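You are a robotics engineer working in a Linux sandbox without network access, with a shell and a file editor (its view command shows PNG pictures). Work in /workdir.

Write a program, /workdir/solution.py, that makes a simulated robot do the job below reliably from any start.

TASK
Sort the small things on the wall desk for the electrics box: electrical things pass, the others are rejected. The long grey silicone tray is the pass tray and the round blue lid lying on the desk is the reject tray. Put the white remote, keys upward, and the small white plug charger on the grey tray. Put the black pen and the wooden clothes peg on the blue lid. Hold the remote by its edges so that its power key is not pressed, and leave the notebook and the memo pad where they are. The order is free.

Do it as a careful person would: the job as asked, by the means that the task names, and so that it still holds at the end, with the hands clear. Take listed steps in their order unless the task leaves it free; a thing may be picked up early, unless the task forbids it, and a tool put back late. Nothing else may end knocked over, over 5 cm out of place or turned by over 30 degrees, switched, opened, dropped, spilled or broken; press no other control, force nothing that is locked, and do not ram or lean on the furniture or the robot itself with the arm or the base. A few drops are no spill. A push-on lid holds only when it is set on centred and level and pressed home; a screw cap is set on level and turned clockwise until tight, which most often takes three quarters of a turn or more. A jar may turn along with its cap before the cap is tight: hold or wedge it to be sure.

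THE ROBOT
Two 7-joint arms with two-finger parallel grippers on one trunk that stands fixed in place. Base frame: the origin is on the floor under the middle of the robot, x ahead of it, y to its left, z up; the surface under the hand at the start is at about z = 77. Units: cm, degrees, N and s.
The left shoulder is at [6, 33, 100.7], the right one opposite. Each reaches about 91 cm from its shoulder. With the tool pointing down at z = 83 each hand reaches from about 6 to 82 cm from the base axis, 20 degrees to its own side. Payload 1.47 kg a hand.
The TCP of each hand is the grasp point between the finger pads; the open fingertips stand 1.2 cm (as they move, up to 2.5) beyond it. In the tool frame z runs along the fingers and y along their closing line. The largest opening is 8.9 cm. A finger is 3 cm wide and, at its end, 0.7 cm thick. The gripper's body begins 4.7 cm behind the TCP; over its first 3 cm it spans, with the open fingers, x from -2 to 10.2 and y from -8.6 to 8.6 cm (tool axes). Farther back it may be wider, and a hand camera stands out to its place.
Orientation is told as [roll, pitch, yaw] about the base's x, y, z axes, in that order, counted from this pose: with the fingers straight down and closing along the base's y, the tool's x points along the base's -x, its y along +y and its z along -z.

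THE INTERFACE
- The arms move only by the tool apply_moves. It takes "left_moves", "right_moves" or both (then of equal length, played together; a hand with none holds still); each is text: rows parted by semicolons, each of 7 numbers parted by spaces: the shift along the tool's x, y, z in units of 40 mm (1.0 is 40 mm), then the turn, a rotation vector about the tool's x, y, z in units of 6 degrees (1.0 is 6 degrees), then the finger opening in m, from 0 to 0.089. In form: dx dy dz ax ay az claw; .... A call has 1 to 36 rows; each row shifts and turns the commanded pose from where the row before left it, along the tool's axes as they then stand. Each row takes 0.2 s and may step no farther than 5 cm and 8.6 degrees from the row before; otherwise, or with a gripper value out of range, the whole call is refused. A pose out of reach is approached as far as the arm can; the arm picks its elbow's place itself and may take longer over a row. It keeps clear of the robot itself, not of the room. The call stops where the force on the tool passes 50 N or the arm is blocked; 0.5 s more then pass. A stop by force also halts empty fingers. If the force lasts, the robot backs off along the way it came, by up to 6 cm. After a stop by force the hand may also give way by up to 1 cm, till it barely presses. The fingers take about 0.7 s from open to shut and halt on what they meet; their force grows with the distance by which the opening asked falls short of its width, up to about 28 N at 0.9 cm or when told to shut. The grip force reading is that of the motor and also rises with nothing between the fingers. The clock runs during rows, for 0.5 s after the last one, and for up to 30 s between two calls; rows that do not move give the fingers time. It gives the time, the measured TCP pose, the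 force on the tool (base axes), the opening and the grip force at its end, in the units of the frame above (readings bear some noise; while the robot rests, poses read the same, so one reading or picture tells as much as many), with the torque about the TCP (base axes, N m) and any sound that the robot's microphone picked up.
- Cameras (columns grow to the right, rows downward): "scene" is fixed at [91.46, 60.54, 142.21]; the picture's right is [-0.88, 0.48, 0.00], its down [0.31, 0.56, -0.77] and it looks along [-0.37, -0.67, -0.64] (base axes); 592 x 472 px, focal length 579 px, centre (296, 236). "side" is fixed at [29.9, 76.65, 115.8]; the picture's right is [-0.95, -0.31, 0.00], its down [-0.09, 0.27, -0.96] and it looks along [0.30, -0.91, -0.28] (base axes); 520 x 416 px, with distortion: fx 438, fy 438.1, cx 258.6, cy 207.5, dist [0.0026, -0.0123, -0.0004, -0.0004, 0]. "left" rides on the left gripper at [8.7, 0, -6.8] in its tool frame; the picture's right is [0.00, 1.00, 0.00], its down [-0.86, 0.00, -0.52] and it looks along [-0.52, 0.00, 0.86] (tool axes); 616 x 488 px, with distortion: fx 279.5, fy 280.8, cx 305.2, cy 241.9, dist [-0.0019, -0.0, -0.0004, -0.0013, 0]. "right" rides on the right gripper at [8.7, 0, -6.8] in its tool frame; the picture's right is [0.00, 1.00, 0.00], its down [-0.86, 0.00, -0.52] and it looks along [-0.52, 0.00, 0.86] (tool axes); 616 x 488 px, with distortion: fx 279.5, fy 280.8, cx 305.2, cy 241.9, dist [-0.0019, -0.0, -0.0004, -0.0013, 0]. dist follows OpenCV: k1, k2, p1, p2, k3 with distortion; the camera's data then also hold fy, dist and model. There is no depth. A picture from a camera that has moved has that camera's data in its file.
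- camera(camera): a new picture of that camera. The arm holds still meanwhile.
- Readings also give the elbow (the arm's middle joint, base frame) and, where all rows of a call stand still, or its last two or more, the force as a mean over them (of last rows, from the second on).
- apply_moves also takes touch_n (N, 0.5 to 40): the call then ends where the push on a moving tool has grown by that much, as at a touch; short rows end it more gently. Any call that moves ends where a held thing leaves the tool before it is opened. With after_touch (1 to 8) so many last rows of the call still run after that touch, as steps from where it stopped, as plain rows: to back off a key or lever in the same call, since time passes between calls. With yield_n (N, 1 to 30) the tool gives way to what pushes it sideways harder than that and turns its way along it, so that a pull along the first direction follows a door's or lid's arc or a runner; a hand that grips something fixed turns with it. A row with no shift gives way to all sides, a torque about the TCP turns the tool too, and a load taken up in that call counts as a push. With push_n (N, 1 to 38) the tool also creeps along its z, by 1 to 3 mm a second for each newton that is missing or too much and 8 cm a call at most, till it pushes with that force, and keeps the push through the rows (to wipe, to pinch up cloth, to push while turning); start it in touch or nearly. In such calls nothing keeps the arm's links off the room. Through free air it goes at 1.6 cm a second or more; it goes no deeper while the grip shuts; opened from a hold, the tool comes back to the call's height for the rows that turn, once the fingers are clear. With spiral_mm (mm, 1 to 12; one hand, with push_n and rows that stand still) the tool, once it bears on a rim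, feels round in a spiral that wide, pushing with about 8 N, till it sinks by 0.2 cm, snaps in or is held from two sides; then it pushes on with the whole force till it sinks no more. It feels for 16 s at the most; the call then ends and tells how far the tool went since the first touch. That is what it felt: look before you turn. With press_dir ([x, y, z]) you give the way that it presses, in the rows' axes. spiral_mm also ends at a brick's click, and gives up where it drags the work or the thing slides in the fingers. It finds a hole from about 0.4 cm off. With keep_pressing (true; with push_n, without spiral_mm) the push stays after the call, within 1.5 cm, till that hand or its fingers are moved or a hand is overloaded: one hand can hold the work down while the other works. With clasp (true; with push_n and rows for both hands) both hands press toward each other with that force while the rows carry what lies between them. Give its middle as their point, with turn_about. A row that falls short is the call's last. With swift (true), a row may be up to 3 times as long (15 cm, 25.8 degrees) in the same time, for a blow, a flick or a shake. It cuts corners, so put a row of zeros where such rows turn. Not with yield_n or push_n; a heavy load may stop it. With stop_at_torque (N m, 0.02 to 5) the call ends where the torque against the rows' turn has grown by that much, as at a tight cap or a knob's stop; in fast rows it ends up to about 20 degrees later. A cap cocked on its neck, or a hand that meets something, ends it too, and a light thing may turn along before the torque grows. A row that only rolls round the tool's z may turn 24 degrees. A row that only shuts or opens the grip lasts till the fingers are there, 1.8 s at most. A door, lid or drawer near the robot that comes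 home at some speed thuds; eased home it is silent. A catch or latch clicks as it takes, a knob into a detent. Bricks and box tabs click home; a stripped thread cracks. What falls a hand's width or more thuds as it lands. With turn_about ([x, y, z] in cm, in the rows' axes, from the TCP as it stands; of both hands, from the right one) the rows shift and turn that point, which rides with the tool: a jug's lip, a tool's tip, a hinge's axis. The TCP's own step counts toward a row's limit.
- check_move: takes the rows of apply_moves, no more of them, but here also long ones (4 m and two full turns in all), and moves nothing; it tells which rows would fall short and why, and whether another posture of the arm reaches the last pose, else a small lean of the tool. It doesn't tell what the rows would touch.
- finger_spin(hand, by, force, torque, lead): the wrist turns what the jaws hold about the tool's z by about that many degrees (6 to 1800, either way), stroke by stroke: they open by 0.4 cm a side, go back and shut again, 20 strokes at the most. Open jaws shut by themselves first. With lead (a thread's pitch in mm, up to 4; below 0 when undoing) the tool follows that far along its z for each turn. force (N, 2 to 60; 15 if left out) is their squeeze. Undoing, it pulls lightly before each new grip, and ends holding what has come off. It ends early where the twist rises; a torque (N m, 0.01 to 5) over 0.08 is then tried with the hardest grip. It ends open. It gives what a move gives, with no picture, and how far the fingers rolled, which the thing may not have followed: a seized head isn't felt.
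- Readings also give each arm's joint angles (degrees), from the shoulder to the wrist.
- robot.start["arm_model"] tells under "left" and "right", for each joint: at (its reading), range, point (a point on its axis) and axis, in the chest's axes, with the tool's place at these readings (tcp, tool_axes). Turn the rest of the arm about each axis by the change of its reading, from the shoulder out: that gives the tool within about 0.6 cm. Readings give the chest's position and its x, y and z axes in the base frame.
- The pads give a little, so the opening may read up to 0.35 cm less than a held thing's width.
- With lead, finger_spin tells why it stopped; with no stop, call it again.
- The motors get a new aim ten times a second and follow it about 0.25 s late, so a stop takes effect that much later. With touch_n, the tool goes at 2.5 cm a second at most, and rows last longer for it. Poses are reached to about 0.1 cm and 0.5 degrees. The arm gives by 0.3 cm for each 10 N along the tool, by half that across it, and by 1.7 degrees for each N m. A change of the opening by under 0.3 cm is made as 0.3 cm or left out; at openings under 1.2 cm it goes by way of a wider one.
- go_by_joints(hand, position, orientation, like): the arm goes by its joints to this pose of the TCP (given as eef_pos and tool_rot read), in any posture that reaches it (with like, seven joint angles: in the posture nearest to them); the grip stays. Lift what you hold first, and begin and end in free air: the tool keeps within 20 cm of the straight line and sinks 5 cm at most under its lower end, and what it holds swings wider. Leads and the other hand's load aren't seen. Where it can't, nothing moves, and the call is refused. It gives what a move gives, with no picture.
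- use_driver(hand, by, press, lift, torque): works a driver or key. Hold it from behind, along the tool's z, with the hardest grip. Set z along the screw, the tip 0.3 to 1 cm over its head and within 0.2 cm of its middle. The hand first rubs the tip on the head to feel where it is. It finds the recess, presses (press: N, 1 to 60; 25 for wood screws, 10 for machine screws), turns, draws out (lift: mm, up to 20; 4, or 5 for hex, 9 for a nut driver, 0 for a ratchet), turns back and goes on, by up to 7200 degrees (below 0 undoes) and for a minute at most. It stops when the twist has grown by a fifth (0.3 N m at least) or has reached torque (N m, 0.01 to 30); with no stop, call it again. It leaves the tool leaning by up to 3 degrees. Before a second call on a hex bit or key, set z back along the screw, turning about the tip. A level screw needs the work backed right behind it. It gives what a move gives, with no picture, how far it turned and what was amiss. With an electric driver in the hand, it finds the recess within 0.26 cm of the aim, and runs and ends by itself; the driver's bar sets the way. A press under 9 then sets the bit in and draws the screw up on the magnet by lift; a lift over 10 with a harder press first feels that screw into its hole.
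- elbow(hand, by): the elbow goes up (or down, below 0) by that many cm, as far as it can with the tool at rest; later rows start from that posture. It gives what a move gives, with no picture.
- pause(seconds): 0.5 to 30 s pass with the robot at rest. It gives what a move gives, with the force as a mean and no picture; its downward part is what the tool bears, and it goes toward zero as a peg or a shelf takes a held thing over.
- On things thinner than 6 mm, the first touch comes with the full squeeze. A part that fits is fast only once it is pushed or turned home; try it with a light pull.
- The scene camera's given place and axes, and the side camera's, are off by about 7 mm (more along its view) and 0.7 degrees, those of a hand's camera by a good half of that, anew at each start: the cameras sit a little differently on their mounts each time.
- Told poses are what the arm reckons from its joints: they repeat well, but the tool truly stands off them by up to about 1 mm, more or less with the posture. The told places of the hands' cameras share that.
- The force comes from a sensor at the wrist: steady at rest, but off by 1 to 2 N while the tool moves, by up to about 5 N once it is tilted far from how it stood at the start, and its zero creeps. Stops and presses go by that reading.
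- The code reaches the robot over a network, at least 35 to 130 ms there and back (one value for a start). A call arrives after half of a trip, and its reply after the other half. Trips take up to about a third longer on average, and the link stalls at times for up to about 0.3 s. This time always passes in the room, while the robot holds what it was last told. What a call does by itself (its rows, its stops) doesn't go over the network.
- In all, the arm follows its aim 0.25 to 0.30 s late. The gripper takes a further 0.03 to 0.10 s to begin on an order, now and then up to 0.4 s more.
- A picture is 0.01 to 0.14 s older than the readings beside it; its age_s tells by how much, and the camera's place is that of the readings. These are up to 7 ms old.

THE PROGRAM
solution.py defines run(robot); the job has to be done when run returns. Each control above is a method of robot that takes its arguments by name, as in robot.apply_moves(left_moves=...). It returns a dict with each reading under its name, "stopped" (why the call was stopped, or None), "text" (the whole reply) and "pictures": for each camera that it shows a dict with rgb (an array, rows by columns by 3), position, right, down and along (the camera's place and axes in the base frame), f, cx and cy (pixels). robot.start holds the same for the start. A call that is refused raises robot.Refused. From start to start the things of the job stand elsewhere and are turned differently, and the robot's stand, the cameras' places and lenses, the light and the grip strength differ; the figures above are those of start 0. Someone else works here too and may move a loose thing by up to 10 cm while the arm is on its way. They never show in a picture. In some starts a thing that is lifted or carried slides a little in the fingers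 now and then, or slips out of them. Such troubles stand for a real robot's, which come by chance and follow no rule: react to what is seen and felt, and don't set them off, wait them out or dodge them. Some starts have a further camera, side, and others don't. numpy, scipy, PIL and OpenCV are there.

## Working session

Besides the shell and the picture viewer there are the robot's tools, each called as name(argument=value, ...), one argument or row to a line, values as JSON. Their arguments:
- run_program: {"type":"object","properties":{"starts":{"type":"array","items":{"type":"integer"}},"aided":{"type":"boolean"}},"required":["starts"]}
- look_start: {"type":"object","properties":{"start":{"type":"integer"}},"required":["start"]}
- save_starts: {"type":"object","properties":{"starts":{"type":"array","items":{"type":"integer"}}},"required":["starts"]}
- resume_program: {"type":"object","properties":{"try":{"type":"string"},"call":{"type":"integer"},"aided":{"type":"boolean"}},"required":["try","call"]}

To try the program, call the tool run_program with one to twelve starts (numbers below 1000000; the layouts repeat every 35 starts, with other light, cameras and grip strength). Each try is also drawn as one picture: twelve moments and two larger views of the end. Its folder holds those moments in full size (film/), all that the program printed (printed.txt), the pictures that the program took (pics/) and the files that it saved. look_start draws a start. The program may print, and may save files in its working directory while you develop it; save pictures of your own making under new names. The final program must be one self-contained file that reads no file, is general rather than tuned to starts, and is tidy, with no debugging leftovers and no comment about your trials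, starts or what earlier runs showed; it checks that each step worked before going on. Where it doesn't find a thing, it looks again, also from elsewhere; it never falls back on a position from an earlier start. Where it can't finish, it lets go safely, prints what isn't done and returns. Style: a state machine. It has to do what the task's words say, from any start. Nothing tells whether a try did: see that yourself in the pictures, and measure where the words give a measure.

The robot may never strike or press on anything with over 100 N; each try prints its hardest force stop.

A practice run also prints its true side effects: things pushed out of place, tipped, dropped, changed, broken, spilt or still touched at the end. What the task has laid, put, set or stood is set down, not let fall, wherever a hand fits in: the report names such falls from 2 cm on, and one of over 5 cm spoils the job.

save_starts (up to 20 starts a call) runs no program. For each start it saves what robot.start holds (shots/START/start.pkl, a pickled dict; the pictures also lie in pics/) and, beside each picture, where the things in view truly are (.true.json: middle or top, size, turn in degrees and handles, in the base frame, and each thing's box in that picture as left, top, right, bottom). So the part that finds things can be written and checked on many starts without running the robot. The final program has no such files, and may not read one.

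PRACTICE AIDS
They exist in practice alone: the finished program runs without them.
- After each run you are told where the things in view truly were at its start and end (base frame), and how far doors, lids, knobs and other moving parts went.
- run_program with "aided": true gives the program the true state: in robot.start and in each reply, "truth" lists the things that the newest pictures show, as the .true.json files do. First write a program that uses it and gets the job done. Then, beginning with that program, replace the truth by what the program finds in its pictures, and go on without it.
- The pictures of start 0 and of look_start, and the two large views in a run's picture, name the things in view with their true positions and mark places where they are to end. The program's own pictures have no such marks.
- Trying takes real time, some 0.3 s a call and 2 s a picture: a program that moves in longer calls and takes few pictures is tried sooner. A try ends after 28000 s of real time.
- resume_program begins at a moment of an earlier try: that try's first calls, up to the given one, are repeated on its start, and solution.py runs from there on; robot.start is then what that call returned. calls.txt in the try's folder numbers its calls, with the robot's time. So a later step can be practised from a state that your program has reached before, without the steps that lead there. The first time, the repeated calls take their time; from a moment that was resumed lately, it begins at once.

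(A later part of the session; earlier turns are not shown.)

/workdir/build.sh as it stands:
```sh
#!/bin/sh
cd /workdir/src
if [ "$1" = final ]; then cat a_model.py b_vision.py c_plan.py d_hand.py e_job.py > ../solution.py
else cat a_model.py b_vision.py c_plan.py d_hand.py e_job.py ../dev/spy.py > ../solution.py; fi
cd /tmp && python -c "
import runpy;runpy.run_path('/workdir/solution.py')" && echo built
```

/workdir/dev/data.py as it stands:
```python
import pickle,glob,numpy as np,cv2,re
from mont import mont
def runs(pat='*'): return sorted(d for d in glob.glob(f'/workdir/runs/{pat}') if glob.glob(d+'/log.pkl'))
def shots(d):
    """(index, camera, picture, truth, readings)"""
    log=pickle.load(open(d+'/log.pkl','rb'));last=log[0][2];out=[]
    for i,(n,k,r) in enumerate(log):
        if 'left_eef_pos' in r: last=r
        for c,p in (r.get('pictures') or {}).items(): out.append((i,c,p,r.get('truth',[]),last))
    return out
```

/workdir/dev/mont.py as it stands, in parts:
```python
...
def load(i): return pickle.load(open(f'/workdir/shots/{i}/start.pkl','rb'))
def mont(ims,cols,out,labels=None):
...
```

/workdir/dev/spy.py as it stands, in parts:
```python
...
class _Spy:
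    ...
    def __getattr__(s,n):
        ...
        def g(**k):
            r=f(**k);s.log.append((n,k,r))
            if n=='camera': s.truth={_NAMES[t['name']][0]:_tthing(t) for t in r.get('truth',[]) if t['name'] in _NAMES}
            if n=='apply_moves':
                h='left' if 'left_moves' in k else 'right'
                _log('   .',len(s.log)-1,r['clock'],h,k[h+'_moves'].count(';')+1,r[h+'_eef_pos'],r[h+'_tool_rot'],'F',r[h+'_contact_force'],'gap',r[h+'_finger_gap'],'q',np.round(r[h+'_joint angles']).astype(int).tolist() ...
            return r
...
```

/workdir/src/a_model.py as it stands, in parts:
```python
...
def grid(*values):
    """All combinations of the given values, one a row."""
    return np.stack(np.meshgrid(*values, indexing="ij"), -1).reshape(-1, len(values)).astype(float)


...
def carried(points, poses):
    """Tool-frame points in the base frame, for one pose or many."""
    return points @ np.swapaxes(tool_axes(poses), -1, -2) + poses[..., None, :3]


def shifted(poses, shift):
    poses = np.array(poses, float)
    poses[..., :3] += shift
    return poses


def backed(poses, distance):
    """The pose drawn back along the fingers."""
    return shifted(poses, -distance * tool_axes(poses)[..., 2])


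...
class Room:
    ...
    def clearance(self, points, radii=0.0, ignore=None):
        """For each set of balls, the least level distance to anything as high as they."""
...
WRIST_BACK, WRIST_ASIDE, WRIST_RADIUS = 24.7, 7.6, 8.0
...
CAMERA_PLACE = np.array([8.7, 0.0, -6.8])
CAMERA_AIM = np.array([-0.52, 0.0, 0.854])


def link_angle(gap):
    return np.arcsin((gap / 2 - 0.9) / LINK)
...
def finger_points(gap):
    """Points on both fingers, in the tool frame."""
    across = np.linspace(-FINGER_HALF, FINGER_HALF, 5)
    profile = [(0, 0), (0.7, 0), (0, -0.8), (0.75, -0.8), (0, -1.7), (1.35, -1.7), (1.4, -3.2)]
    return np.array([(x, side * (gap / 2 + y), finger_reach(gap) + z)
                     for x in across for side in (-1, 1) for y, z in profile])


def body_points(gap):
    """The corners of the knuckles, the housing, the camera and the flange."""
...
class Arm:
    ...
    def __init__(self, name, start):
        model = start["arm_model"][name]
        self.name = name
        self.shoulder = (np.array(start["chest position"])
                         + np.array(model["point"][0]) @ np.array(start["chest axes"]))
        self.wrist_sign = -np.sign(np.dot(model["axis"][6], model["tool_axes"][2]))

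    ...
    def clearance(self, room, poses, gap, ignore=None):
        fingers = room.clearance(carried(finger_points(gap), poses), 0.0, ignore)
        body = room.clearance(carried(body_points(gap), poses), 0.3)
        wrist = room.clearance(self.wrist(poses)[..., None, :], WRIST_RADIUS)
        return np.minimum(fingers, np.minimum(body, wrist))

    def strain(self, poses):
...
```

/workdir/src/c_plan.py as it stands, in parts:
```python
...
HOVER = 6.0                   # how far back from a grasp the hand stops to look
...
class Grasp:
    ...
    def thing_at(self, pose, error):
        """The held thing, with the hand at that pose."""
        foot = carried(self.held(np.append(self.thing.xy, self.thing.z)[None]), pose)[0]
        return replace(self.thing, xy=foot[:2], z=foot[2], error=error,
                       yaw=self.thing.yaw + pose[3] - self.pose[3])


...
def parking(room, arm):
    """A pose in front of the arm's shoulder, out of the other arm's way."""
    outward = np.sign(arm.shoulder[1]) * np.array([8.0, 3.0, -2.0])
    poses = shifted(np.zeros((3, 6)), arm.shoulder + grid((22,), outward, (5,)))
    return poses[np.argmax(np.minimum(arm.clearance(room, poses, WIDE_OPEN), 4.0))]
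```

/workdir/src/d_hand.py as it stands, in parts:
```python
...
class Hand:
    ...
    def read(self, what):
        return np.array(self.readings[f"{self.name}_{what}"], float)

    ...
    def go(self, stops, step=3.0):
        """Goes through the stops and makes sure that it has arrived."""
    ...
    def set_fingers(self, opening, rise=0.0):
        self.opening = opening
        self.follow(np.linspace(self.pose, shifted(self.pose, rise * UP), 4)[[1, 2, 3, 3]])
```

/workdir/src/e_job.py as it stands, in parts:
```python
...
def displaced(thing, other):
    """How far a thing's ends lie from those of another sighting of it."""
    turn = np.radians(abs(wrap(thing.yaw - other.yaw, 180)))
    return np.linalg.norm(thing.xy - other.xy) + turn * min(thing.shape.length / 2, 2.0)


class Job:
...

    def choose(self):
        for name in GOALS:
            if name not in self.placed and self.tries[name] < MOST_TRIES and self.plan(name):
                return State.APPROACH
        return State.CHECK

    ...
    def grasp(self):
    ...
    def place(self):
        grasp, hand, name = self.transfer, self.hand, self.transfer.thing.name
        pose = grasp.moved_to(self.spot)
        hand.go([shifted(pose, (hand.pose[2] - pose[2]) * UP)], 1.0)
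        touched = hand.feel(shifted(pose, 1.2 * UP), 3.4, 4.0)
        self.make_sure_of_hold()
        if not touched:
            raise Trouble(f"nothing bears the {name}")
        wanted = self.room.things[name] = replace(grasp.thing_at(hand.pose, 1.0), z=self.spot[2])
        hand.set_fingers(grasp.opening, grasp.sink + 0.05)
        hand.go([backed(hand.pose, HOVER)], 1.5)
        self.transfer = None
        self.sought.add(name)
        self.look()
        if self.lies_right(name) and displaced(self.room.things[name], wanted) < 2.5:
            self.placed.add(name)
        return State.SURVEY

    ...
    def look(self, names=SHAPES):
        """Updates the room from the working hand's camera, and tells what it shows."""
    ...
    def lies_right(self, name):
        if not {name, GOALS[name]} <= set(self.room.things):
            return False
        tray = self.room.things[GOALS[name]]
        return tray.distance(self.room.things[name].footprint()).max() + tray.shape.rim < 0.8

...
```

```bash
cd /workdir && ls runs/008_start0 runs/008_start0/film; cat dev/tp.py; cat dev/vt.py | head -60
```

```text
runs/008_start0:
calls.txt
dbg.txt
film
film.png
log.pkl
pics
printed.txt
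solution.py

runs/008_start0/film:
00_0s.png
01_12s.png
02_31s.png
03_46s.png
04_62s.png
05_77s.png
06_102s.png
07_118s.png
08_133s.png
09_156s.png
10_187s.png
11_208s.png
import sys,time;sys.path.insert(0,'/workdir/dev')
from geo import load,truth,uv
exec(open('/workdir/src/a_model.py').read()+open('/workdir/src/c_plan.py').read())
NAMES={'air conditioner remote':('remote',90),'silicone iron rest':('tray',90),'pen':('pen',-90),'blue tub lid':('lid',0),'clothes peg':('peg',0),'plug charger':('charger',0),'notebook':('notebook',90),'memo pad':('memo',90),'wet wipes tub':('tub',0)}
def tthing(t):
    n,dy=NAMES[t['name']];xy=np.array(t['centre'][:2]);yaw=t['yaw']+dy
    if n=='charger': xy=xy-.85*heading(yaw)
    if n=='peg': xy=xy+.38*heading(yaw+90)
    return Thing(n,xy,t['foot_top_z'][0],yaw)
WV={5:70.8,12:70.8,14:70.8,16:75.8}
def troom(i):
    T=truth(i);r=Room()
    for t in T.values():
        if t['name'] in NAMES: th=tthing(t);r.things[th.name]=th
    r.wall=Wall(-45,uv(T['right desk drawer']['centre'])[1]+28.4 if 'right desk drawer' in T else WV[i])
    return r
if __name__=='__main__':
  for i in range(20):
    r=troom(i);s=load(i);arms=[Arm(h,s) for h in HANDS]
    for n in GOALS:
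        t0=time.time();th=r.things[n]
        c=[g for a in arms for g in grasps(r,a,th)]
        g,sp,cost=best_transfer(r,c,*free_spots(r,n,*tray_spots(r,n),r.things[GOALS[n]]))
        if g is None: print(i,n,'NONE',len(c),min([g.cost for g in c],default=None));continue
        p=g.moved_to(sp)
        print(i,n,g.arm.name,'turn',g.grip.turn,'open',g.opening,g.pose.round(1),'sink %.2f cost %.1f/%.1f slack %.1f %.1f'%(g.sink,g.cost,cost,g.arm.slack(g.pose),g.arm.slack(p)),'yaw->',p[3].round(),'wall %.1f'%r.wall.distance(th.xy),'t %.1f'%(time.time()-t0))
        r.things[n]=Thing(n,sp[:2],sp[2],sp[3])
import sys,time,pickle;sys.path.insert(0,'/workdir/dev')
from data import *
exec(open('/workdir/src/a_model.py').read()+open('/workdir/src/b_vision.py').read())
NAMES={'air conditioner remote':('remote',90),'silicone iron rest':('tray',90),'pen':('pen',-90),'blue tub lid':('lid',0),'clothes peg':('peg',0),'plug charger':('charger',0),'notebook':('notebook',90),'memo pad':('memo',90),'wet wipes tub':('tub',0)}
def tthing(t):
    n,dy=NAMES[t['name']];xy=np.array(t['centre'][:2]);yaw=t['yaw']+dy
    if n=='charger': xy=xy-.85*heading(yaw)
    if n=='peg': xy=xy+.38*heading(yaw+90)
    if n=='pen': xy=xy-.4*heading(yaw)
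    return Thing(n,SHAPES.get(n,TUB),xy,t['foot_top_z'][0],yaw,t['tilt'] if n!='lid' else 0)
def hpose(r,h):
    axes = Rotation.from_euler("xyz", r[h+'_tool_rot'], degrees=True).as_matrix()
    yaw, roll, pitch = Rotation.from_matrix(axes @ READING_ZERO @ FINGERS_DOWN).as_euler("ZXY", degrees=True)
    return np.array([*r[h+'_eef_pos'],yaw,-pitch,roll])
def views(d):
    """(index,cam,view,true room,names listed,held,picture)"""
    S=shots(d);M={h:Mount() for h in HANDS};things={};wall=None;D={}
    for s in S[::-1]:
        for t in s[3]:
            if t['name'] in NAMES: th=tthing(t);things[th.name]=th
            if t['name']=='right desk drawer': wall=Wall(-45,(t['centre'][0]-t['centre'][1])*2**-.5+28.4)
    if wall is None: wall=Wall(-45,75.7 if things['lid'].xy@heading(-45)>64.5 else 70.7)
    for i,c,p,T,r in S:
        listed=[]
        for t in T:
            if t['name'] in NAMES: th=tthing(t);things[th.name]=th;listed.append(th.name)
        room=Room();room.things=dict(things);room.wall=wall
        v=M[c].view(p,hpose(r,c),r[c+'_finger_gap']) if c in HANDS else View(p)
        xy=v.desk_points(wall,2.0)
        for t in room.things.values(): xy=xy[t.distance(xy)>1.5]
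        if len(xy): D.setdefault(c,[]).append(v.colours(with_z(xy,DESK_Z)))
        if c in D: v.desk_colour=np.nanmedian(np.vstack(D[c]),0)
        yield i,c,v,room,listed,(c in HANDS and r[c+'_grip_force']>5),p
def outline(th):
    f=Finder.__new__(Finder);f.shape=th.shape;P=with_z(f.rim()[0],th.shape.height-th.shape.bevel)
    return with_z(th.xy+turned(P[:,:2],th.yaw),th.z+P[:,2])
def draw(im,v,th,col):
    for u in v.pixels(outline(th)): cv2.circle(im,(int(round(u[0]*8)),int(round(u[1]*8))),10,col,-1,shift=3)
def rgb(v):
    im=np.exp(v.logs@np.linalg.inv(COLOUR_AXES).T)-8;im[np.isnan(im)]=0;return np.ascontiguousarray(np.clip(im,0,255).astype(np.uint8))
if __name__=='__main__':
    ims=[];lab=[]
    for i,c,v,room,listed,held,p in views('/workdir/runs/007_start3'):
        if i in (0,3,8,21,44,57,65,41) and c in HANDS:
            im=cv2.addWeighted(rgb(v),.6,p['rgb'],.6,0)
            for n in listed:
                if n!='tub': draw(im,v,room.things[n],(0,255,0))
            ims.append(im);lab.append(i)
    mont(ims,3,'/workdir/dev/m.png',lab)
```

```bash
cd /workdir && python - <<'E'
import re
p='src/a_model.py';s=open(p).read()
s=s.replace('''CAMERA_AIM = np.array([-0.52, 0.0, 0.854])
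''','''CAMERA_AIM = np.array([-0.52, 0.0, 0.854])
REST = np.array([22.0, 0.0, 5.0])     # from its shoulder to where an idle hand waits
REST_RADIUS = 12.0                    # the room that it takes up there
''')
s=s.replace('''        self.wrist_sign = -np.sign(''','''        self.neighbour = self.shoulder * [1, -1, 1] + REST + [3, 0, -4]
        self.wrist_sign = -np.sign(''')
s=s.replace('''        fingers = room.clearance(carried(finger_points(gap), poses), 0.0, ignore)
        body = room.clearance(carried(body_points(gap), poses), 0.3)
        wrist = room.clearance(self.wrist(poses)[..., None, :], WRIST_RADIUS)
        return np.minimum(fingers, np.minimum(body, wrist))
''','''        """The least room between the hand and the desk, its things or the idle hand."""
        least = room.clearance(carried(finger_points(gap), poses), 0.0, ignore)
        for points, radius in ((carried(body_points(gap), poses), 0.3),
                               (self.wrist(poses)[..., None, :], WRIST_RADIUS)):
            away = points - self.neighbour
            away = np.maximum(np.linalg.norm(away[..., :2], axis=-1) - REST_RADIUS, -away[..., 2])
            least = np.min([least, room.clearance(points, radius), away.min(-1) - radius], 0)
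        return least
''')
open(p,'w').write(s)
p='src/c_plan.py';s=open(p).read()
s=s.replace('''    poses = shifted(np.zeros((3, 6)), arm.shoulder + grid((22,), outward, (5,)))''','''    poses = shifted(np.zeros((3, 6)), arm.shoulder + REST + grid((0,), outward, (0,)))''')
open(p,'w').write(s)
p='src/e_job.py';s=open(p).read()
s=s.replace('''    def choose(self):
''','''    def choose(self):
        self.placed = {name for name in self.placed if self.lies_right(name)}
''')
s=s.replace('''        wanted = self.room.things[name] = replace(grasp.thing_at(hand.pose, 1.0), z=self.spot[2])
        hand.set_fingers(grasp.opening, grasp.sink + 0.05)
        hand.go([backed(hand.pose, HOVER)], 1.5)
        self.transfer = None
        self.sought.add(name)
        self.look()
        if self.lies_right(name) and displaced(self.room.things[name], wanted) < 2.5:
            self.placed.add(name)
''','''        self.room.things[name] = replace(grasp.thing_at(hand.pose, 1.0), z=self.spot[2])
        hand.set_fingers(grasp.opening, grasp.sink + 0.05)
        self.placed.add(name)
        self.sought.add(name)
        self.transfer = None
        hand.go([backed(hand.pose, HOVER)], 1.5)
        self.look()
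''')
open(p,'w').write(s)
p='dev/spy.py';s=open(p).read()
s=s.replace("""'q',np.round(r[h+'_joint angles']).astype(int).tolist(),""","""'q',np.round(r[h+'_joint angles']).astype(int).tolist(),'e',np.round(r[h+'_elbow']).astype(int).tolist(),*[l for l in r['text'].split('\\n') if 'reach' in l],""")
open(p,'w').write(s)
E
cat > dev/sm.sh <<'E'
#!/bin/sh
# summary of runs: notable lines only
for d in "$@"; do echo "== $d"; grep -nE "PRINT|BAD|MOVED|NO PLAN|reach|left the tool|\*|blocked" $d/dbg.txt | cut -c1-270; done
E
chmod +x dev/sm.sh; ./build.sh
```

```text
built
```

run_program(
  starts=[1,2,3,4,5,6],
  aided=true,
)

```text
start 1: the program ran to its end; ended at 183 s after 82 calls; force stops 0; side effects: none; picture: runs/009_start1/film.png
truly, at the start (base frame, cm): air conditioner remote middle [67.0, 8.8, 79.1], turned -45.0 degrees; silicone iron rest middle [53.8, -12.6, 77.6], turned 45.0 degrees; pen middle [74.4, 8.5, 78.7], turned -55.0 degrees; blue tub lid middle [80.3, -12.3, 77.5], turned -45.0 degrees; clothes peg middle [69.3, -23.0, 77.5], turned -124.0 degrees; plug charger middle [79.1, 27.3, 78.2], turned -166.0 degrees; power key middle [66.7, 8.4, 80.2], slid to -0.0 (shut 0.0, open 0.2); notebook middle [70.7, 5.1, 77.6], turned -51.0 degrees; memo pad middle [67.0, -3.2, 78.6], turned -69.0 degrees; peg jaw middle [69.6, -23.8, 77.5], turned to -0.0 degrees (shut 0.0, open 15.0); right desk drawer middle [66.3, -0.6, 68.0], slid to 0.0 (shut 0.0, open 28.0)
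truly, at the end (base frame, cm): air conditioner remote middle [52.4, -10.8, 78.5], turned -134.0 degrees; silicone iron rest middle [53.8, -12.6, 77.6], turned 45.0 degrees; pen middle [80.0, -12.4, 78.4], turned -50.0 degrees; blue tub lid middle [80.3, -12.3, 77.5], turned -45.0 degrees; clothes peg middle [77.9, -9.3, 78.4], turned -140.0 degrees; plug charger middle [61.4, -19.5, 78.8], turned 136.0 degrees; power key middle [52.1, -10.4, 79.6], slid to -0.0 (shut 0.0, open 0.2); memo pad middle [67.0, -3.2, 78.6], turned -69.0 degrees; notebook middle [70.7, 5.1, 77.6], turned -51.0 degrees; peg jaw middle [78.0, -10.2, 78.4], turned to -0.0 degrees (shut 0.0, open 15.0); right desk drawer middle [66.3, -0.6, 68.0], slid to 0.0 (shut 0.0, open 28.0)
truly, parts that move: power key slides from 0 (shut) to 2 (open) mm: -0 at the start, -0 to -0 on the way, -0 at the end; peg jaw turns from 0 (shut) to 15 (open) degrees: -0 at the start, -0 to -0 on the way, -0 at the end; right desk drawer slides from 0 (shut) to 280 (open) mm: 0 at the start, 0 to 0 on the way, 0 at the end; left desk drawer slides from 0 (shut) to 280 (open) mm: 0 at the start, 0 to 0 on the way, 0 at the end
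Trouble in GRASP: the remote is not where it was

start 2: the program ran to its end; ended at 166 s after 74 calls; force stops 0; side effects: none; picture: runs/009_start2/film.png
truly, at the start (base frame, cm): air conditioner remote middle [57.6, 11.0, 79.1], turned -45.0 degrees; silicone iron rest middle [44.4, -10.4, 77.6], turned 45.0 degrees; pen middle [65.0, 10.7, 78.7], turned -55.0 degrees; blue tub lid middle [70.9, -10.1, 77.5], turned -45.0 degrees; clothes peg middle [63.3, -24.7, 77.5], turned 21.0 degrees; plug charger middle [86.2, 22.0, 78.2], turned 6.0 degrees; peg jaw middle [63.5, -23.8, 77.5], turned to -0.0 degrees (shut 0.0, open 15.0); power key middle [57.3, 10.6, 80.2], slid to -0.0 (shut 0.0, open 0.2); memo pad middle [57.6, -1.0, 78.6], turned -69.0 degrees; notebook middle [61.3, 7.3, 77.6], turned -51.0 degrees; right desk drawer middle [62.7, 2.9, 68.0], slid to 0.0 (shut 0.0, open 28.0)
truly, at the end (base frame, cm): air conditioner remote middle [42.4, -8.2, 78.5], turned -135.0 degrees; silicone iron rest middle [44.4, -10.4, 77.6], turned 45.0 degrees; pen middle [70.4, -10.2, 78.4], turned -60.0 degrees; blue tub lid middle [70.9, -10.1, 77.5], turned -45.0 degrees; clothes peg middle [72.6, -13.2, 78.4], turned 30.0 degrees; plug charger middle [50.5, -17.3, 78.8], turned -134.0 degrees; power key middle [42.0, -7.8, 79.6], slid to -0.0 (shut 0.0, open 0.2); memo pad middle [57.6, -1.0, 78.6], turned -69.0 degrees; notebook middle [61.3, 7.3, 77.6], turned -51.0 degrees; right desk drawer middle [62.7, 2.9, 68.0], slid to 0.0 (shut 0.0, open 28.0); peg jaw middle [72.7, -12.3, 78.4], turned to -0.0 degrees (shut 0.0, open 15.0)
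truly, parts that move: peg jaw turns from 0 (shut) to 15 (open) degrees: -0 at the start, -0 to -0 on the way, -0 at the end; power key slides from 0 (shut) to 2 (open) mm: -0 at the start, -0 to -0 on the way, -0 at the end; right desk drawer slides from 0 (shut) to 280 (open) mm: 0 at the start, 0 to 0 on the way, 0 at the end; left desk drawer slides from 0 (shut) to 280 (open) mm: 0 at the start, 0 to 0 on the way, 0 at the end

start 3: the program ran to its end; ended at 167 s after 72 calls; force stops 0; side effects: none; picture: runs/009_start3/film.png
truly, at the start (base frame, cm): air conditioner remote middle [57.4, 11.2, 79.1], turned -45.0 degrees; silicone iron rest middle [44.2, -10.2, 77.6], turned 45.0 degrees; pen middle [64.8, 10.9, 78.7], turned -55.0 degrees; blue tub lid middle [70.7, -9.9, 77.5], turned -45.0 degrees; clothes peg middle [63.8, -27.2, 77.5], turned -129.0 degrees; plug charger middle [83.7, 37.9, 78.2], turned -168.0 degrees; memo pad middle [57.4, -0.8, 78.6], turned -69.0 degrees; power key middle [57.1, 10.8, 80.2], slid to -0.0 (shut 0.0, open 0.2); peg jaw middle [64.1, -28.0, 77.5], turned to -0.0 degrees (shut 0.0, open 15.0); notebook middle [61.1, 7.5, 77.6], turned -51.0 degrees; right desk drawer middle [62.7, 2.9, 68.0], slid to 0.0 (shut 0.0, open 28.0)
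truly, at the end (base frame, cm): air conditioner remote middle [41.6, -8.2, 78.5], turned -134.0 degrees; silicone iron rest middle [44.2, -10.2, 77.6], turned 45.0 degrees; pen middle [70.0, -9.8, 78.4], turned -60.0 degrees; blue tub lid middle [70.7, -9.7, 77.5], turned -45.0 degrees; clothes peg middle [68.8, -6.9, 78.4], turned -149.0 degrees; plug charger middle [50.9, -15.9, 78.8], turned 46.0 degrees; power key middle [41.3, -7.8, 79.6], slid to -0.0 (shut 0.0, open 0.2); memo pad middle [57.4, -0.8, 78.6], turned -69.0 degrees; notebook middle [61.1, 7.5, 77.6], turned -51.0 degrees; peg jaw middle [68.8, -7.7, 78.4], turned to -0.0 degrees (shut 0.0, open 15.0); right desk drawer middle [62.7, 2.9, 68.0], slid to 0.0 (shut 0.0, open 28.0)
truly, parts that move: power key slides from 0 (shut) to 2 (open) mm: -0 at the start, -0 to -0 on the way, -0 at the end; peg jaw turns from 0 (shut) to 15 (open) degrees: -0 at the start, -0 to -0 on the way, -0 at the end; right desk drawer slides from 0 (shut) to 280 (open) mm: 0 at the start, 0 to 0 on the way, 0 at the end; left desk drawer slides from 0 (shut) to 280 (open) mm: 0 at the start, 0 to 0 on the way, 0 at the end

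start 4: the program ran to its end; ended at 212 s after 100 calls; force stops 0; side effects: none; picture: runs/009_start4/film.png
truly, at the start (base frame, cm): air conditioner remote middle [57.8, 10.8, 79.1], turned -45.0 degrees; silicone iron rest middle [44.6, -10.7, 77.6], turned 45.0 degrees; pen middle [65.2, 10.5, 78.7], turned -55.0 degrees; blue tub lid middle [71.1, -10.3, 77.5], turned -45.0 degrees; clothes peg middle [64.2, -30.4, 77.5], turned 18.0 degrees; plug charger middle [92.5, 25.6, 78.2], turned 107.0 degrees; peg jaw middle [64.4, -29.6, 77.5], turned to -0.0 degrees (shut 0.0, open 15.0); memo pad middle [57.8, -1.2, 78.6], turned -69.0 degrees; power key middle [57.5, 10.4, 80.2], slid to -0.0 (shut 0.0, open 0.2); notebook middle [61.5, 7.1, 77.6], turned -51.0 degrees; right desk drawer middle [62.7, 2.9, 68.0], slid to 0.0 (shut 0.0, open 28.0)
truly, at the end (base frame, cm): air conditioner remote middle [42.6, -8.3, 78.5], turned -135.0 degrees; silicone iron rest middle [44.6, -10.7, 77.6], turned 45.0 degrees; pen middle [70.8, -10.8, 78.4], turned -60.0 degrees; blue tub lid middle [71.3, -10.4, 77.5], turned -45.0 degrees; clothes peg middle [70.3, -7.5, 78.4], turned 19.0 degrees; plug charger middle [51.5, -16.2, 78.8], turned 45.0 degrees; power key middle [42.2, -7.9, 79.6], slid to -0.0 (shut 0.0, open 0.2); memo pad middle [57.8, -1.3, 78.6], turned -69.0 degrees; notebook middle [61.5, 7.1, 77.6], turned -51.0 degrees; peg jaw middle [70.5, -6.7, 78.4], turned to -0.0 degrees (shut 0.0, open 15.0); right desk drawer middle [62.7, 2.9, 68.0], slid to 0.0 (shut 0.0, open 28.0)
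truly, parts that move: peg jaw turns from 0 (shut) to 15 (open) degrees: -0 at the start, -0 to -0 on the way, -0 at the end; power key slides from 0 (shut) to 2 (open) mm: -0 at the start, -0 to -0 on the way, -0 at the end; right desk drawer slides from 0 (shut) to 280 (open) mm: 0 at the start, 0 to 0 on the way, 0 at the end; left desk drawer slides from 0 (shut) to 280 (open) mm: 0 at the start, 0 to 0 on the way, 0 at the end
Trouble in CARRY: the left hand was stopped in row 6 (left hand): the held thing left the tool
Trouble in CARRY: the left hand was stopped in row 6 (left hand): the held thing left the tool

start 5: the program ran to its end; ended at 171 s after 74 calls; force stops 0; side effects: none; picture: runs/009_start5/film.png
truly, at the start (base frame, cm): air conditioner remote middle [65.5, 14.3, 79.1], turned -45.0 degrees; silicone iron rest middle [52.3, -7.1, 77.6], turned 45.0 degrees; pen middle [72.8, 14.0, 78.7], turned -55.0 degrees; blue tub lid middle [78.8, -6.8, 77.5], turned -45.0 degrees; clothes peg middle [63.1, -27.4, 77.5], turned -139.0 degrees; plug charger middle [81.7, 40.5, 78.2], turned 80.0 degrees; power key middle [65.1, 14.0, 80.2], slid to -0.0 (shut 0.0, open 0.2); memo pad middle [65.5, 2.3, 78.6], turned -69.0 degrees; notebook middle [69.2, 10.6, 77.6], turned -51.0 degrees; peg jaw middle [63.3, -28.3, 77.5], turned to -0.0 degrees (shut 0.0, open 15.0)
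truly, at the end (base frame, cm): air conditioner remote middle [50.4, -4.6, 78.5], turned -136.0 degrees; silicone iron rest middle [52.3, -7.1, 77.6], turned 45.0 degrees; pen middle [78.4, -7.4, 78.4], turned -51.0 degrees; blue tub lid middle [78.8, -6.8, 77.5], turned -45.0 degrees; clothes peg middle [76.4, -3.9, 78.4], turned -139.0 degrees; plug charger middle [60.6, -14.2, 78.8], turned 46.0 degrees; power key middle [50.1, -4.3, 79.6], slid to -0.0 (shut 0.0, open 0.2); memo pad middle [65.5, 2.3, 78.6], turned -69.0 degrees; notebook middle [69.2, 10.6, 77.6], turned -51.0 degrees; peg jaw middle [76.5, -4.7, 78.4], turned to -0.0 degrees (shut 0.0, open 15.0); right desk drawer middle [66.2, 6.5, 68.0], slid to 0.0 (shut 0.0, open 28.0)
truly, parts that move: power key slides from 0 (shut) to 2 (open) mm: -0 at the start, -0 to -0 on the way, -0 at the end; peg jaw turns from 0 (shut) to 15 (open) degrees: -0 at the start, -0 to -0 on the way, -0 at the end; right desk drawer slides from 0 (shut) to 280 (open) mm: 0 at the start, 0 to 0 on the way, 0 at the end; left desk drawer slides from 0 (shut) to 280 (open) mm: 0 at the start, 0 to 0 on the way, 0 at the end

start 6: the program ran to its end; ended at 203 s after 93 calls; force stops 0; side effects: none; picture: runs/009_start6/film.png
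truly, at the start (base frame, cm): air conditioner remote middle [56.6, 26.6, 79.1], turned -45.0 degrees; silicone iron rest middle [43.3, 5.2, 77.6], turned 45.0 degrees; pen middle [63.9, 26.3, 78.7], turned -55.0 degrees; blue tub lid middle [69.9, 5.5, 77.5], turned -45.0 degrees; clothes peg middle [58.4, -15.5, 77.5], turned -66.0 degrees; plug charger middle [91.1, 37.6, 78.2], turned 125.0 degrees; power key middle [56.2, 26.3, 80.2], slid to -0.0 (shut 0.0, open 0.2); notebook middle [60.2, 22.9, 77.6], turned -51.0 degrees; memo pad middle [56.6, 14.6, 78.6], turned -69.0 degrees; peg jaw middle [59.3, -15.7, 77.5], turned to -0.0 degrees (shut 0.0, open 15.0); right desk drawer middle [55.6, 17.1, 68.0], slid to 0.0 (shut 0.0, open 28.0)
truly, at the end (base frame, cm): air conditioner remote middle [44.9, 4.0, 78.5], turned -136.0 degrees; silicone iron rest middle [43.3, 5.2, 77.6], turned 45.0 degrees; pen middle [69.5, 5.1, 78.4], turned -60.0 degrees; blue tub lid middle [69.9, 5.4, 77.5], turned -45.0 degrees; clothes peg middle [68.0, 8.8, 78.4], turned -150.0 degrees; plug charger middle [36.7, 11.4, 78.8], turned 45.0 degrees; power key middle [44.5, 4.4, 79.6], slid to -0.0 (shut 0.0, open 0.2); memo pad middle [56.6, 14.6, 78.6], turned -69.0 degrees; notebook middle [60.2, 22.9, 77.6], turned -51.0 degrees; right desk drawer middle [55.6, 17.1, 68.0], slid to 0.0 (shut 0.0, open 28.0); peg jaw middle [67.9, 7.9, 78.4], turned to -0.0 degrees (shut 0.0, open 15.0)
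truly, parts that move: power key slides from 0 (shut) to 2 (open) mm: -0 at the start, -0 to -0 on the way, -0 at the end; peg jaw turns from 0 (shut) to 15 (open) degrees: -0 at the start, -0 to -0 on the way, -0 at the end; right desk drawer slides from 0 (shut) to 280 (open) mm: 0 at the start, 0 to 0 on the way, 0 at the end; left desk drawer slides from 0 (shut) to 280 (open) mm: 0 at the start, 0 to 0 on the way, 0 at the end
```

```bash
cd /workdir && dev/sm.sh runs/009_*; grep -vE "^   \." runs/009_start6/dbg.txt | cut -c1-220 | tail -62
```

```text
== runs/009_start1
67:PRINT Trouble in GRASP: the remote is not where it was
73:  look 47 left notebook(0.2 0.1 0) memo(0.1 0.2 0) remote MOVED(5.6)(0.0 -0.0 1) charger(0.0 0.1 0) | sought | cpu 0.4
== runs/009_start2
== runs/009_start3
== runs/009_start4
72:   . 48 109.5 left 26 [54.84, 6.78, 82.65] [0.1, 0.2, -153.6] F [-0.2, -0.2, 0.9] gap 1.73 q [32, 26, -4, 107, 2, 47, 53] e [21, 24, 125] STOP stopped in row 6 (left hand): the held thing left the tool; the commanded pose is now the 
73:PRINT Trouble in CARRY: the left hand was stopped in row 6 (left hand): the held thing left the tool
78:  look 52 left tray=(-0.0 -0.2 -0) memo(0.2 -0.1 -0) remote MOVED(2.4)(0.1 -0.1 -0) | sought | cpu 0.4
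117:   . 76 164.8 left 36 [87.83, 21.06, 83.06] [9.1, 54.8, -164.1] F [-0.4, 0.2, -0.5] gap 0.0 q [26, 66, -28, 72, -1, -6, 38] e [33, 23, 109] STOP stopped in row 6 (left hand): the held thing left the tool; the commanded pose is now the 
118:PRINT Trouble in CARRY: the left hand was stopped in row 6 (left hand): the held thing left the tool
123:  look 80 left charger MOVED(4.5)(0.1 -0.2 1) tub(0.4 0.9 0) | sought | cpu 0.5
129:  look 82 left charger(-0.0 -0.2 0) tub(-0.5 1.1 0) BAD | sought | cpu 0.4
== runs/009_start5
== runs/009_start6
58:  look 37 left memo=(0.4 -1.0 3) remote(0.3 0.0 1) peg MOVED(18.2)(4.3 -16.8 160) BAD | sought | cpu 0.5
62:  look 39 left remote(-4.8 1.1 -7) BAD | sought | cpu 0.2
78:  look 52 left tray(-0.8 -0.1 0) memo(-0.2 -1.0 0) remote MOVED(4.9)(0.1 0.1 -0) | sought | cpu 0.6
83:  look 54 left memo(-0.0 -0.5 9) BAD | sought peg | cpu 0.4
88:  look 58 left lid(0.3 0.2 0) tray(-0.2 -0.4 0) notebook(0.1 -0.3 0) memo(0.2 -0.6 0) remote=(0.1 0.1 -0) pen(-0.4 0.2 -0) peg MOVED(18.2)(-0.2 0.1 1) | sought | cpu 1.0
CHOOSE
  plan peg left [58.6, -14.8, 80.1, 113.2, -20.0, -5.0] open 3.2 w 1.4 foot 77.0 cost 6.3 spot [68.0, 8.1, 77.9, 220.0] cpu 1.1
APPROACH
  look 22 left peg(-0.4 -0.0 1) | sought | cpu 0.2
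  plan peg left [58.4, -15.1, 80.1, 114.6, -20.0, -5.0] open 3.2 w 1.4 foot 77.0 cost 3.8 spot [68.6, 8.6, 77.9, 220.0] cpu 0.7
GRASP
  look 24 left peg(-0.6 -0.1 1) | sought | cpu 0.1
CARRY
  look 30 left lid(-0.1 0.3 0) memo=(0.1 -0.7 0) pen=(-0.4 0.4 -1) | sought | cpu 0.2
PLACE
  look 35 left lid(-0.1 0.3 0) memo(0.4 -1.0 3) pen(-0.4 -0.1 0) peg(-0.6 -0.1 1) | sought | cpu 0.5
SURVEY
CHOOSE
  plan remote left [56.7, 26.4, 80.6, 44.7, 0.0, 0.0] open 6.8 w 4.8 foot 78.2 cost 1.5 spot [41.5, 7.4, 77.6, 315.0] cpu 0.2
APPROACH
  look 37 left memo=(0.4 -1.0 3) remote(0.3 0.0 1) peg MOVED(18.2)(4.3 -16.8 160) BAD | sought | cpu 0.5
  plan remote left [56.8, 26.8, 80.6, 45.7, 0.0, 0.0] open 6.8 w 4.8 foot 78.2 cost 0.0 spot [41.5, 7.4, 77.6, 315.0] cpu 0.2
GRASP
  look 39 left remote(-4.8 1.1 -7) BAD | sought | cpu 0.2
CARRY
  look 45 left  | sought | cpu 0.2
PLACE
  look 50 left  | sought remote | cpu 0.5
SURVEY
  look 52 left tray(-0.8 -0.1 0) memo(-0.2 -1.0 0) remote MOVED(4.9)(0.1 0.1 -0) | sought | cpu 0.6
CHOOSE
  plan peg left [54.2, 19.3, 81.3, 19.1, 0.0, -15.0] open 3.2 w 1.4 foot 78.2 cost 4.4 spot [68.4, 8.6, 77.9, 30.0] cpu 0.6
APPROACH
  look 54 left memo(-0.0 -0.5 9) BAD | sought peg | cpu 0.4
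SURVEY
  look 56 left tray(0.1 -0.5 -1) notebook(0.2 -0.2 0) memo(0.1 -0.1 -3) remote=(0.1 0.1 -0) | sought peg | cpu 0.5
  look 58 left lid(0.3 0.2 0) tray(-0.2 -0.4 0) notebook(0.1 -0.3 0) memo(0.2 -0.6 0) remote=(0.1 0.1 -0) pen(-0.4 0.2 -0) peg MOVED(18.2)(-0.2 0.1 1) | sought | cpu 1.0
CHOOSE
  plan peg left [67.2, 7.7, 80.6, 39.6, -5.0, 0.0] open 2.5 w 1.4 foot 77.9 cost 2.6 spot [68.6, 8.3, 77.9, 210.0] cpu 0.7
APPROACH
  look 60 left lid(-0.0 0.3 0) memo(0.3 -0.8 1) pen=(-0.4 0.2 -0) peg(-0.4 -0.0 0) | sought | cpu 0.3
  plan peg left [67.2, 7.8, 80.5, 39.4, 0.0, 0.0] open 2.5 w 1.4 foot 77.9 cost 1.0 spot [68.4, 8.6, 77.9, 210.0] cpu 0.4
GRASP
  look 62 left peg(-0.3 -0.0 0) | sought | cpu 0.1
CARRY
  look 68 left lid=(-0.0 0.3 0) memo=(0.3 -0.8 1) pen=(-0.4 0.2 -0) | sought | cpu 0.3
PLACE
  look 73 left lid(0.0 0.3 0) memo=(0.3 -0.8 1) pen=(-0.4 0.2 -0) peg(-0.3 0.0 -0) | sought | cpu 0.3
SURVEY
CHOOSE
  plan charger left [91.1, 37.5, 79.9, 32.9, 50.0, -5.0] open 8.4 w 6.2 foot 77.0 cost 13.2 spot [36.3, 10.7, 77.6, 405.1] cpu 0.3
APPROACH
  look 75 left charger(-0.1 -0.2 1) | sought | cpu 0.3
  plan charger left [90.8, 37.6, 80.2, 35.6, 50.0, -10.0] open 8.4 w 6.2 foot 77.0 cost 12.1 spot [36.3, 10.7, 77.6, 405.1] cpu 0.2
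GRASP
  look 77 left charger(-0.1 -0.2 -0) | sought | cpu 0.2
CARRY
  look 84 left tray=(-0.2 -0.4 0) remote(0.1 0.1 -0) | sought | cpu 0.3
PLACE
  look 89 left tray(-0.4 -0.0 -0) memo=(0.3 -0.8 1) remote(0.2 0.1 1) charger(0.0 -0.2 1) | sought | cpu 0.3
SURVEY
CHOOSE
CHECK
SURVEY
  look 91 left lid(0.3 0.1 0) notebook=(0.1 -0.3 0) memo(0.1 -1.1 1) pen(-0.3 0.1 -0) peg(-0.3 0.3 -0) | sought charger remote tray | cpu 0.6
  look 93 left tray(-0.0 -0.0 0) memo(-0.2 -0.9 0) remote(0.2 0.0 0) charger(-0.0 -0.5 -2) | sought | cpu 0.5
REPORT
```

```bash
cd /workdir && cat dev/s4.py dev/mont.py dev/data.py; cat > dev/lk.py <<'E'
"""lk.py run idx... : montage of the pictures of these calls"""
import sys,pickle,cv2,numpy as np;sys.path.insert(0,'/workdir/dev')
from mont import mont
ims=[];lab=[];L=None
for a in sys.argv[1:]:
    if not a.isdigit(): L=pickle.load(open(f'/workdir/runs/{a}/log.pkl','rb'));run=a;continue
    n,k,r=L[int(a)]
    for c,p in r['pictures'].items():
        if c in('left','right') and (n!='camera' or c==k['camera']): ims.append(p['rgb']);lab.append(f'{run} {a} {c}')
mont(ims,min(len(ims),3 if len(ims)>4 else 2),'/workdir/dev/m.png',lab)
E
python dev/lk.py 009_start6 37 39 45 50
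```

```text
from vt import *
ims=[];lab=[]
for i,c,v,room,listed,held,p in views('/workdir/runs/'+sys.argv[1]):
    if c in HANDS and i>5:
        im=cv2.addWeighted(rgb(v),.6,p['rgb'],.6,0)
        ims.append(cv2.resize(im,None,fx=.7,fy=.7,interpolation=cv2.INTER_AREA));lab.append(f'{i} {c} {"held" if held else ""}')
mont(ims[:16],4,'m.png',lab)
import pickle,sys,numpy as np,cv2
def load(i): return pickle.load(open(f'/workdir/shots/{i}/start.pkl','rb'))
def mont(ims,cols,out,labels=None):
    h=max(i.shape[0] for i in ims);w=max(i.shape[1] for i in ims)
    rows=(len(ims)+cols-1)//cols
    M=np.zeros((rows*h,cols*w,3),np.uint8)
    for k,i in enumerate(ims):
        i=np.ascontiguousarray(i).copy()
        if labels: cv2.putText(i,str(labels[k]),(4,18),0,.6,(255,255,0),2)
        M[k//cols*h:k//cols*h+i.shape[0],k%cols*w:k%cols*w+i.shape[1]]=i
    cv2.imwrite(out,M[...,::-1])
if __name__=='__main__':
    cam=sys.argv[1];ids=[int(a) for a in sys.argv[2:]]
    mont([load(i)['pictures'][cam]['rgb'] for i in ids],3,'/workdir/dev/m.png',ids)
import pickle,glob,numpy as np,cv2,re
from mont import mont
def runs(pat='*'): return sorted(d for d in glob.glob(f'/workdir/runs/{pat}') if glob.glob(d+'/log.pkl'))
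def shots(d):
    """(index, camera, picture, truth, readings)"""
    log=pickle.load(open(d+'/log.pkl','rb'));last=log[0][2];out=[]
    for i,(n,k,r) in enumerate(log):
        if 'left_eef_pos' in r: last=r
        for c,p in (r.get('pictures') or {}).items(): out.append((i,c,p,r.get('truth',[]),last))
    return out
```

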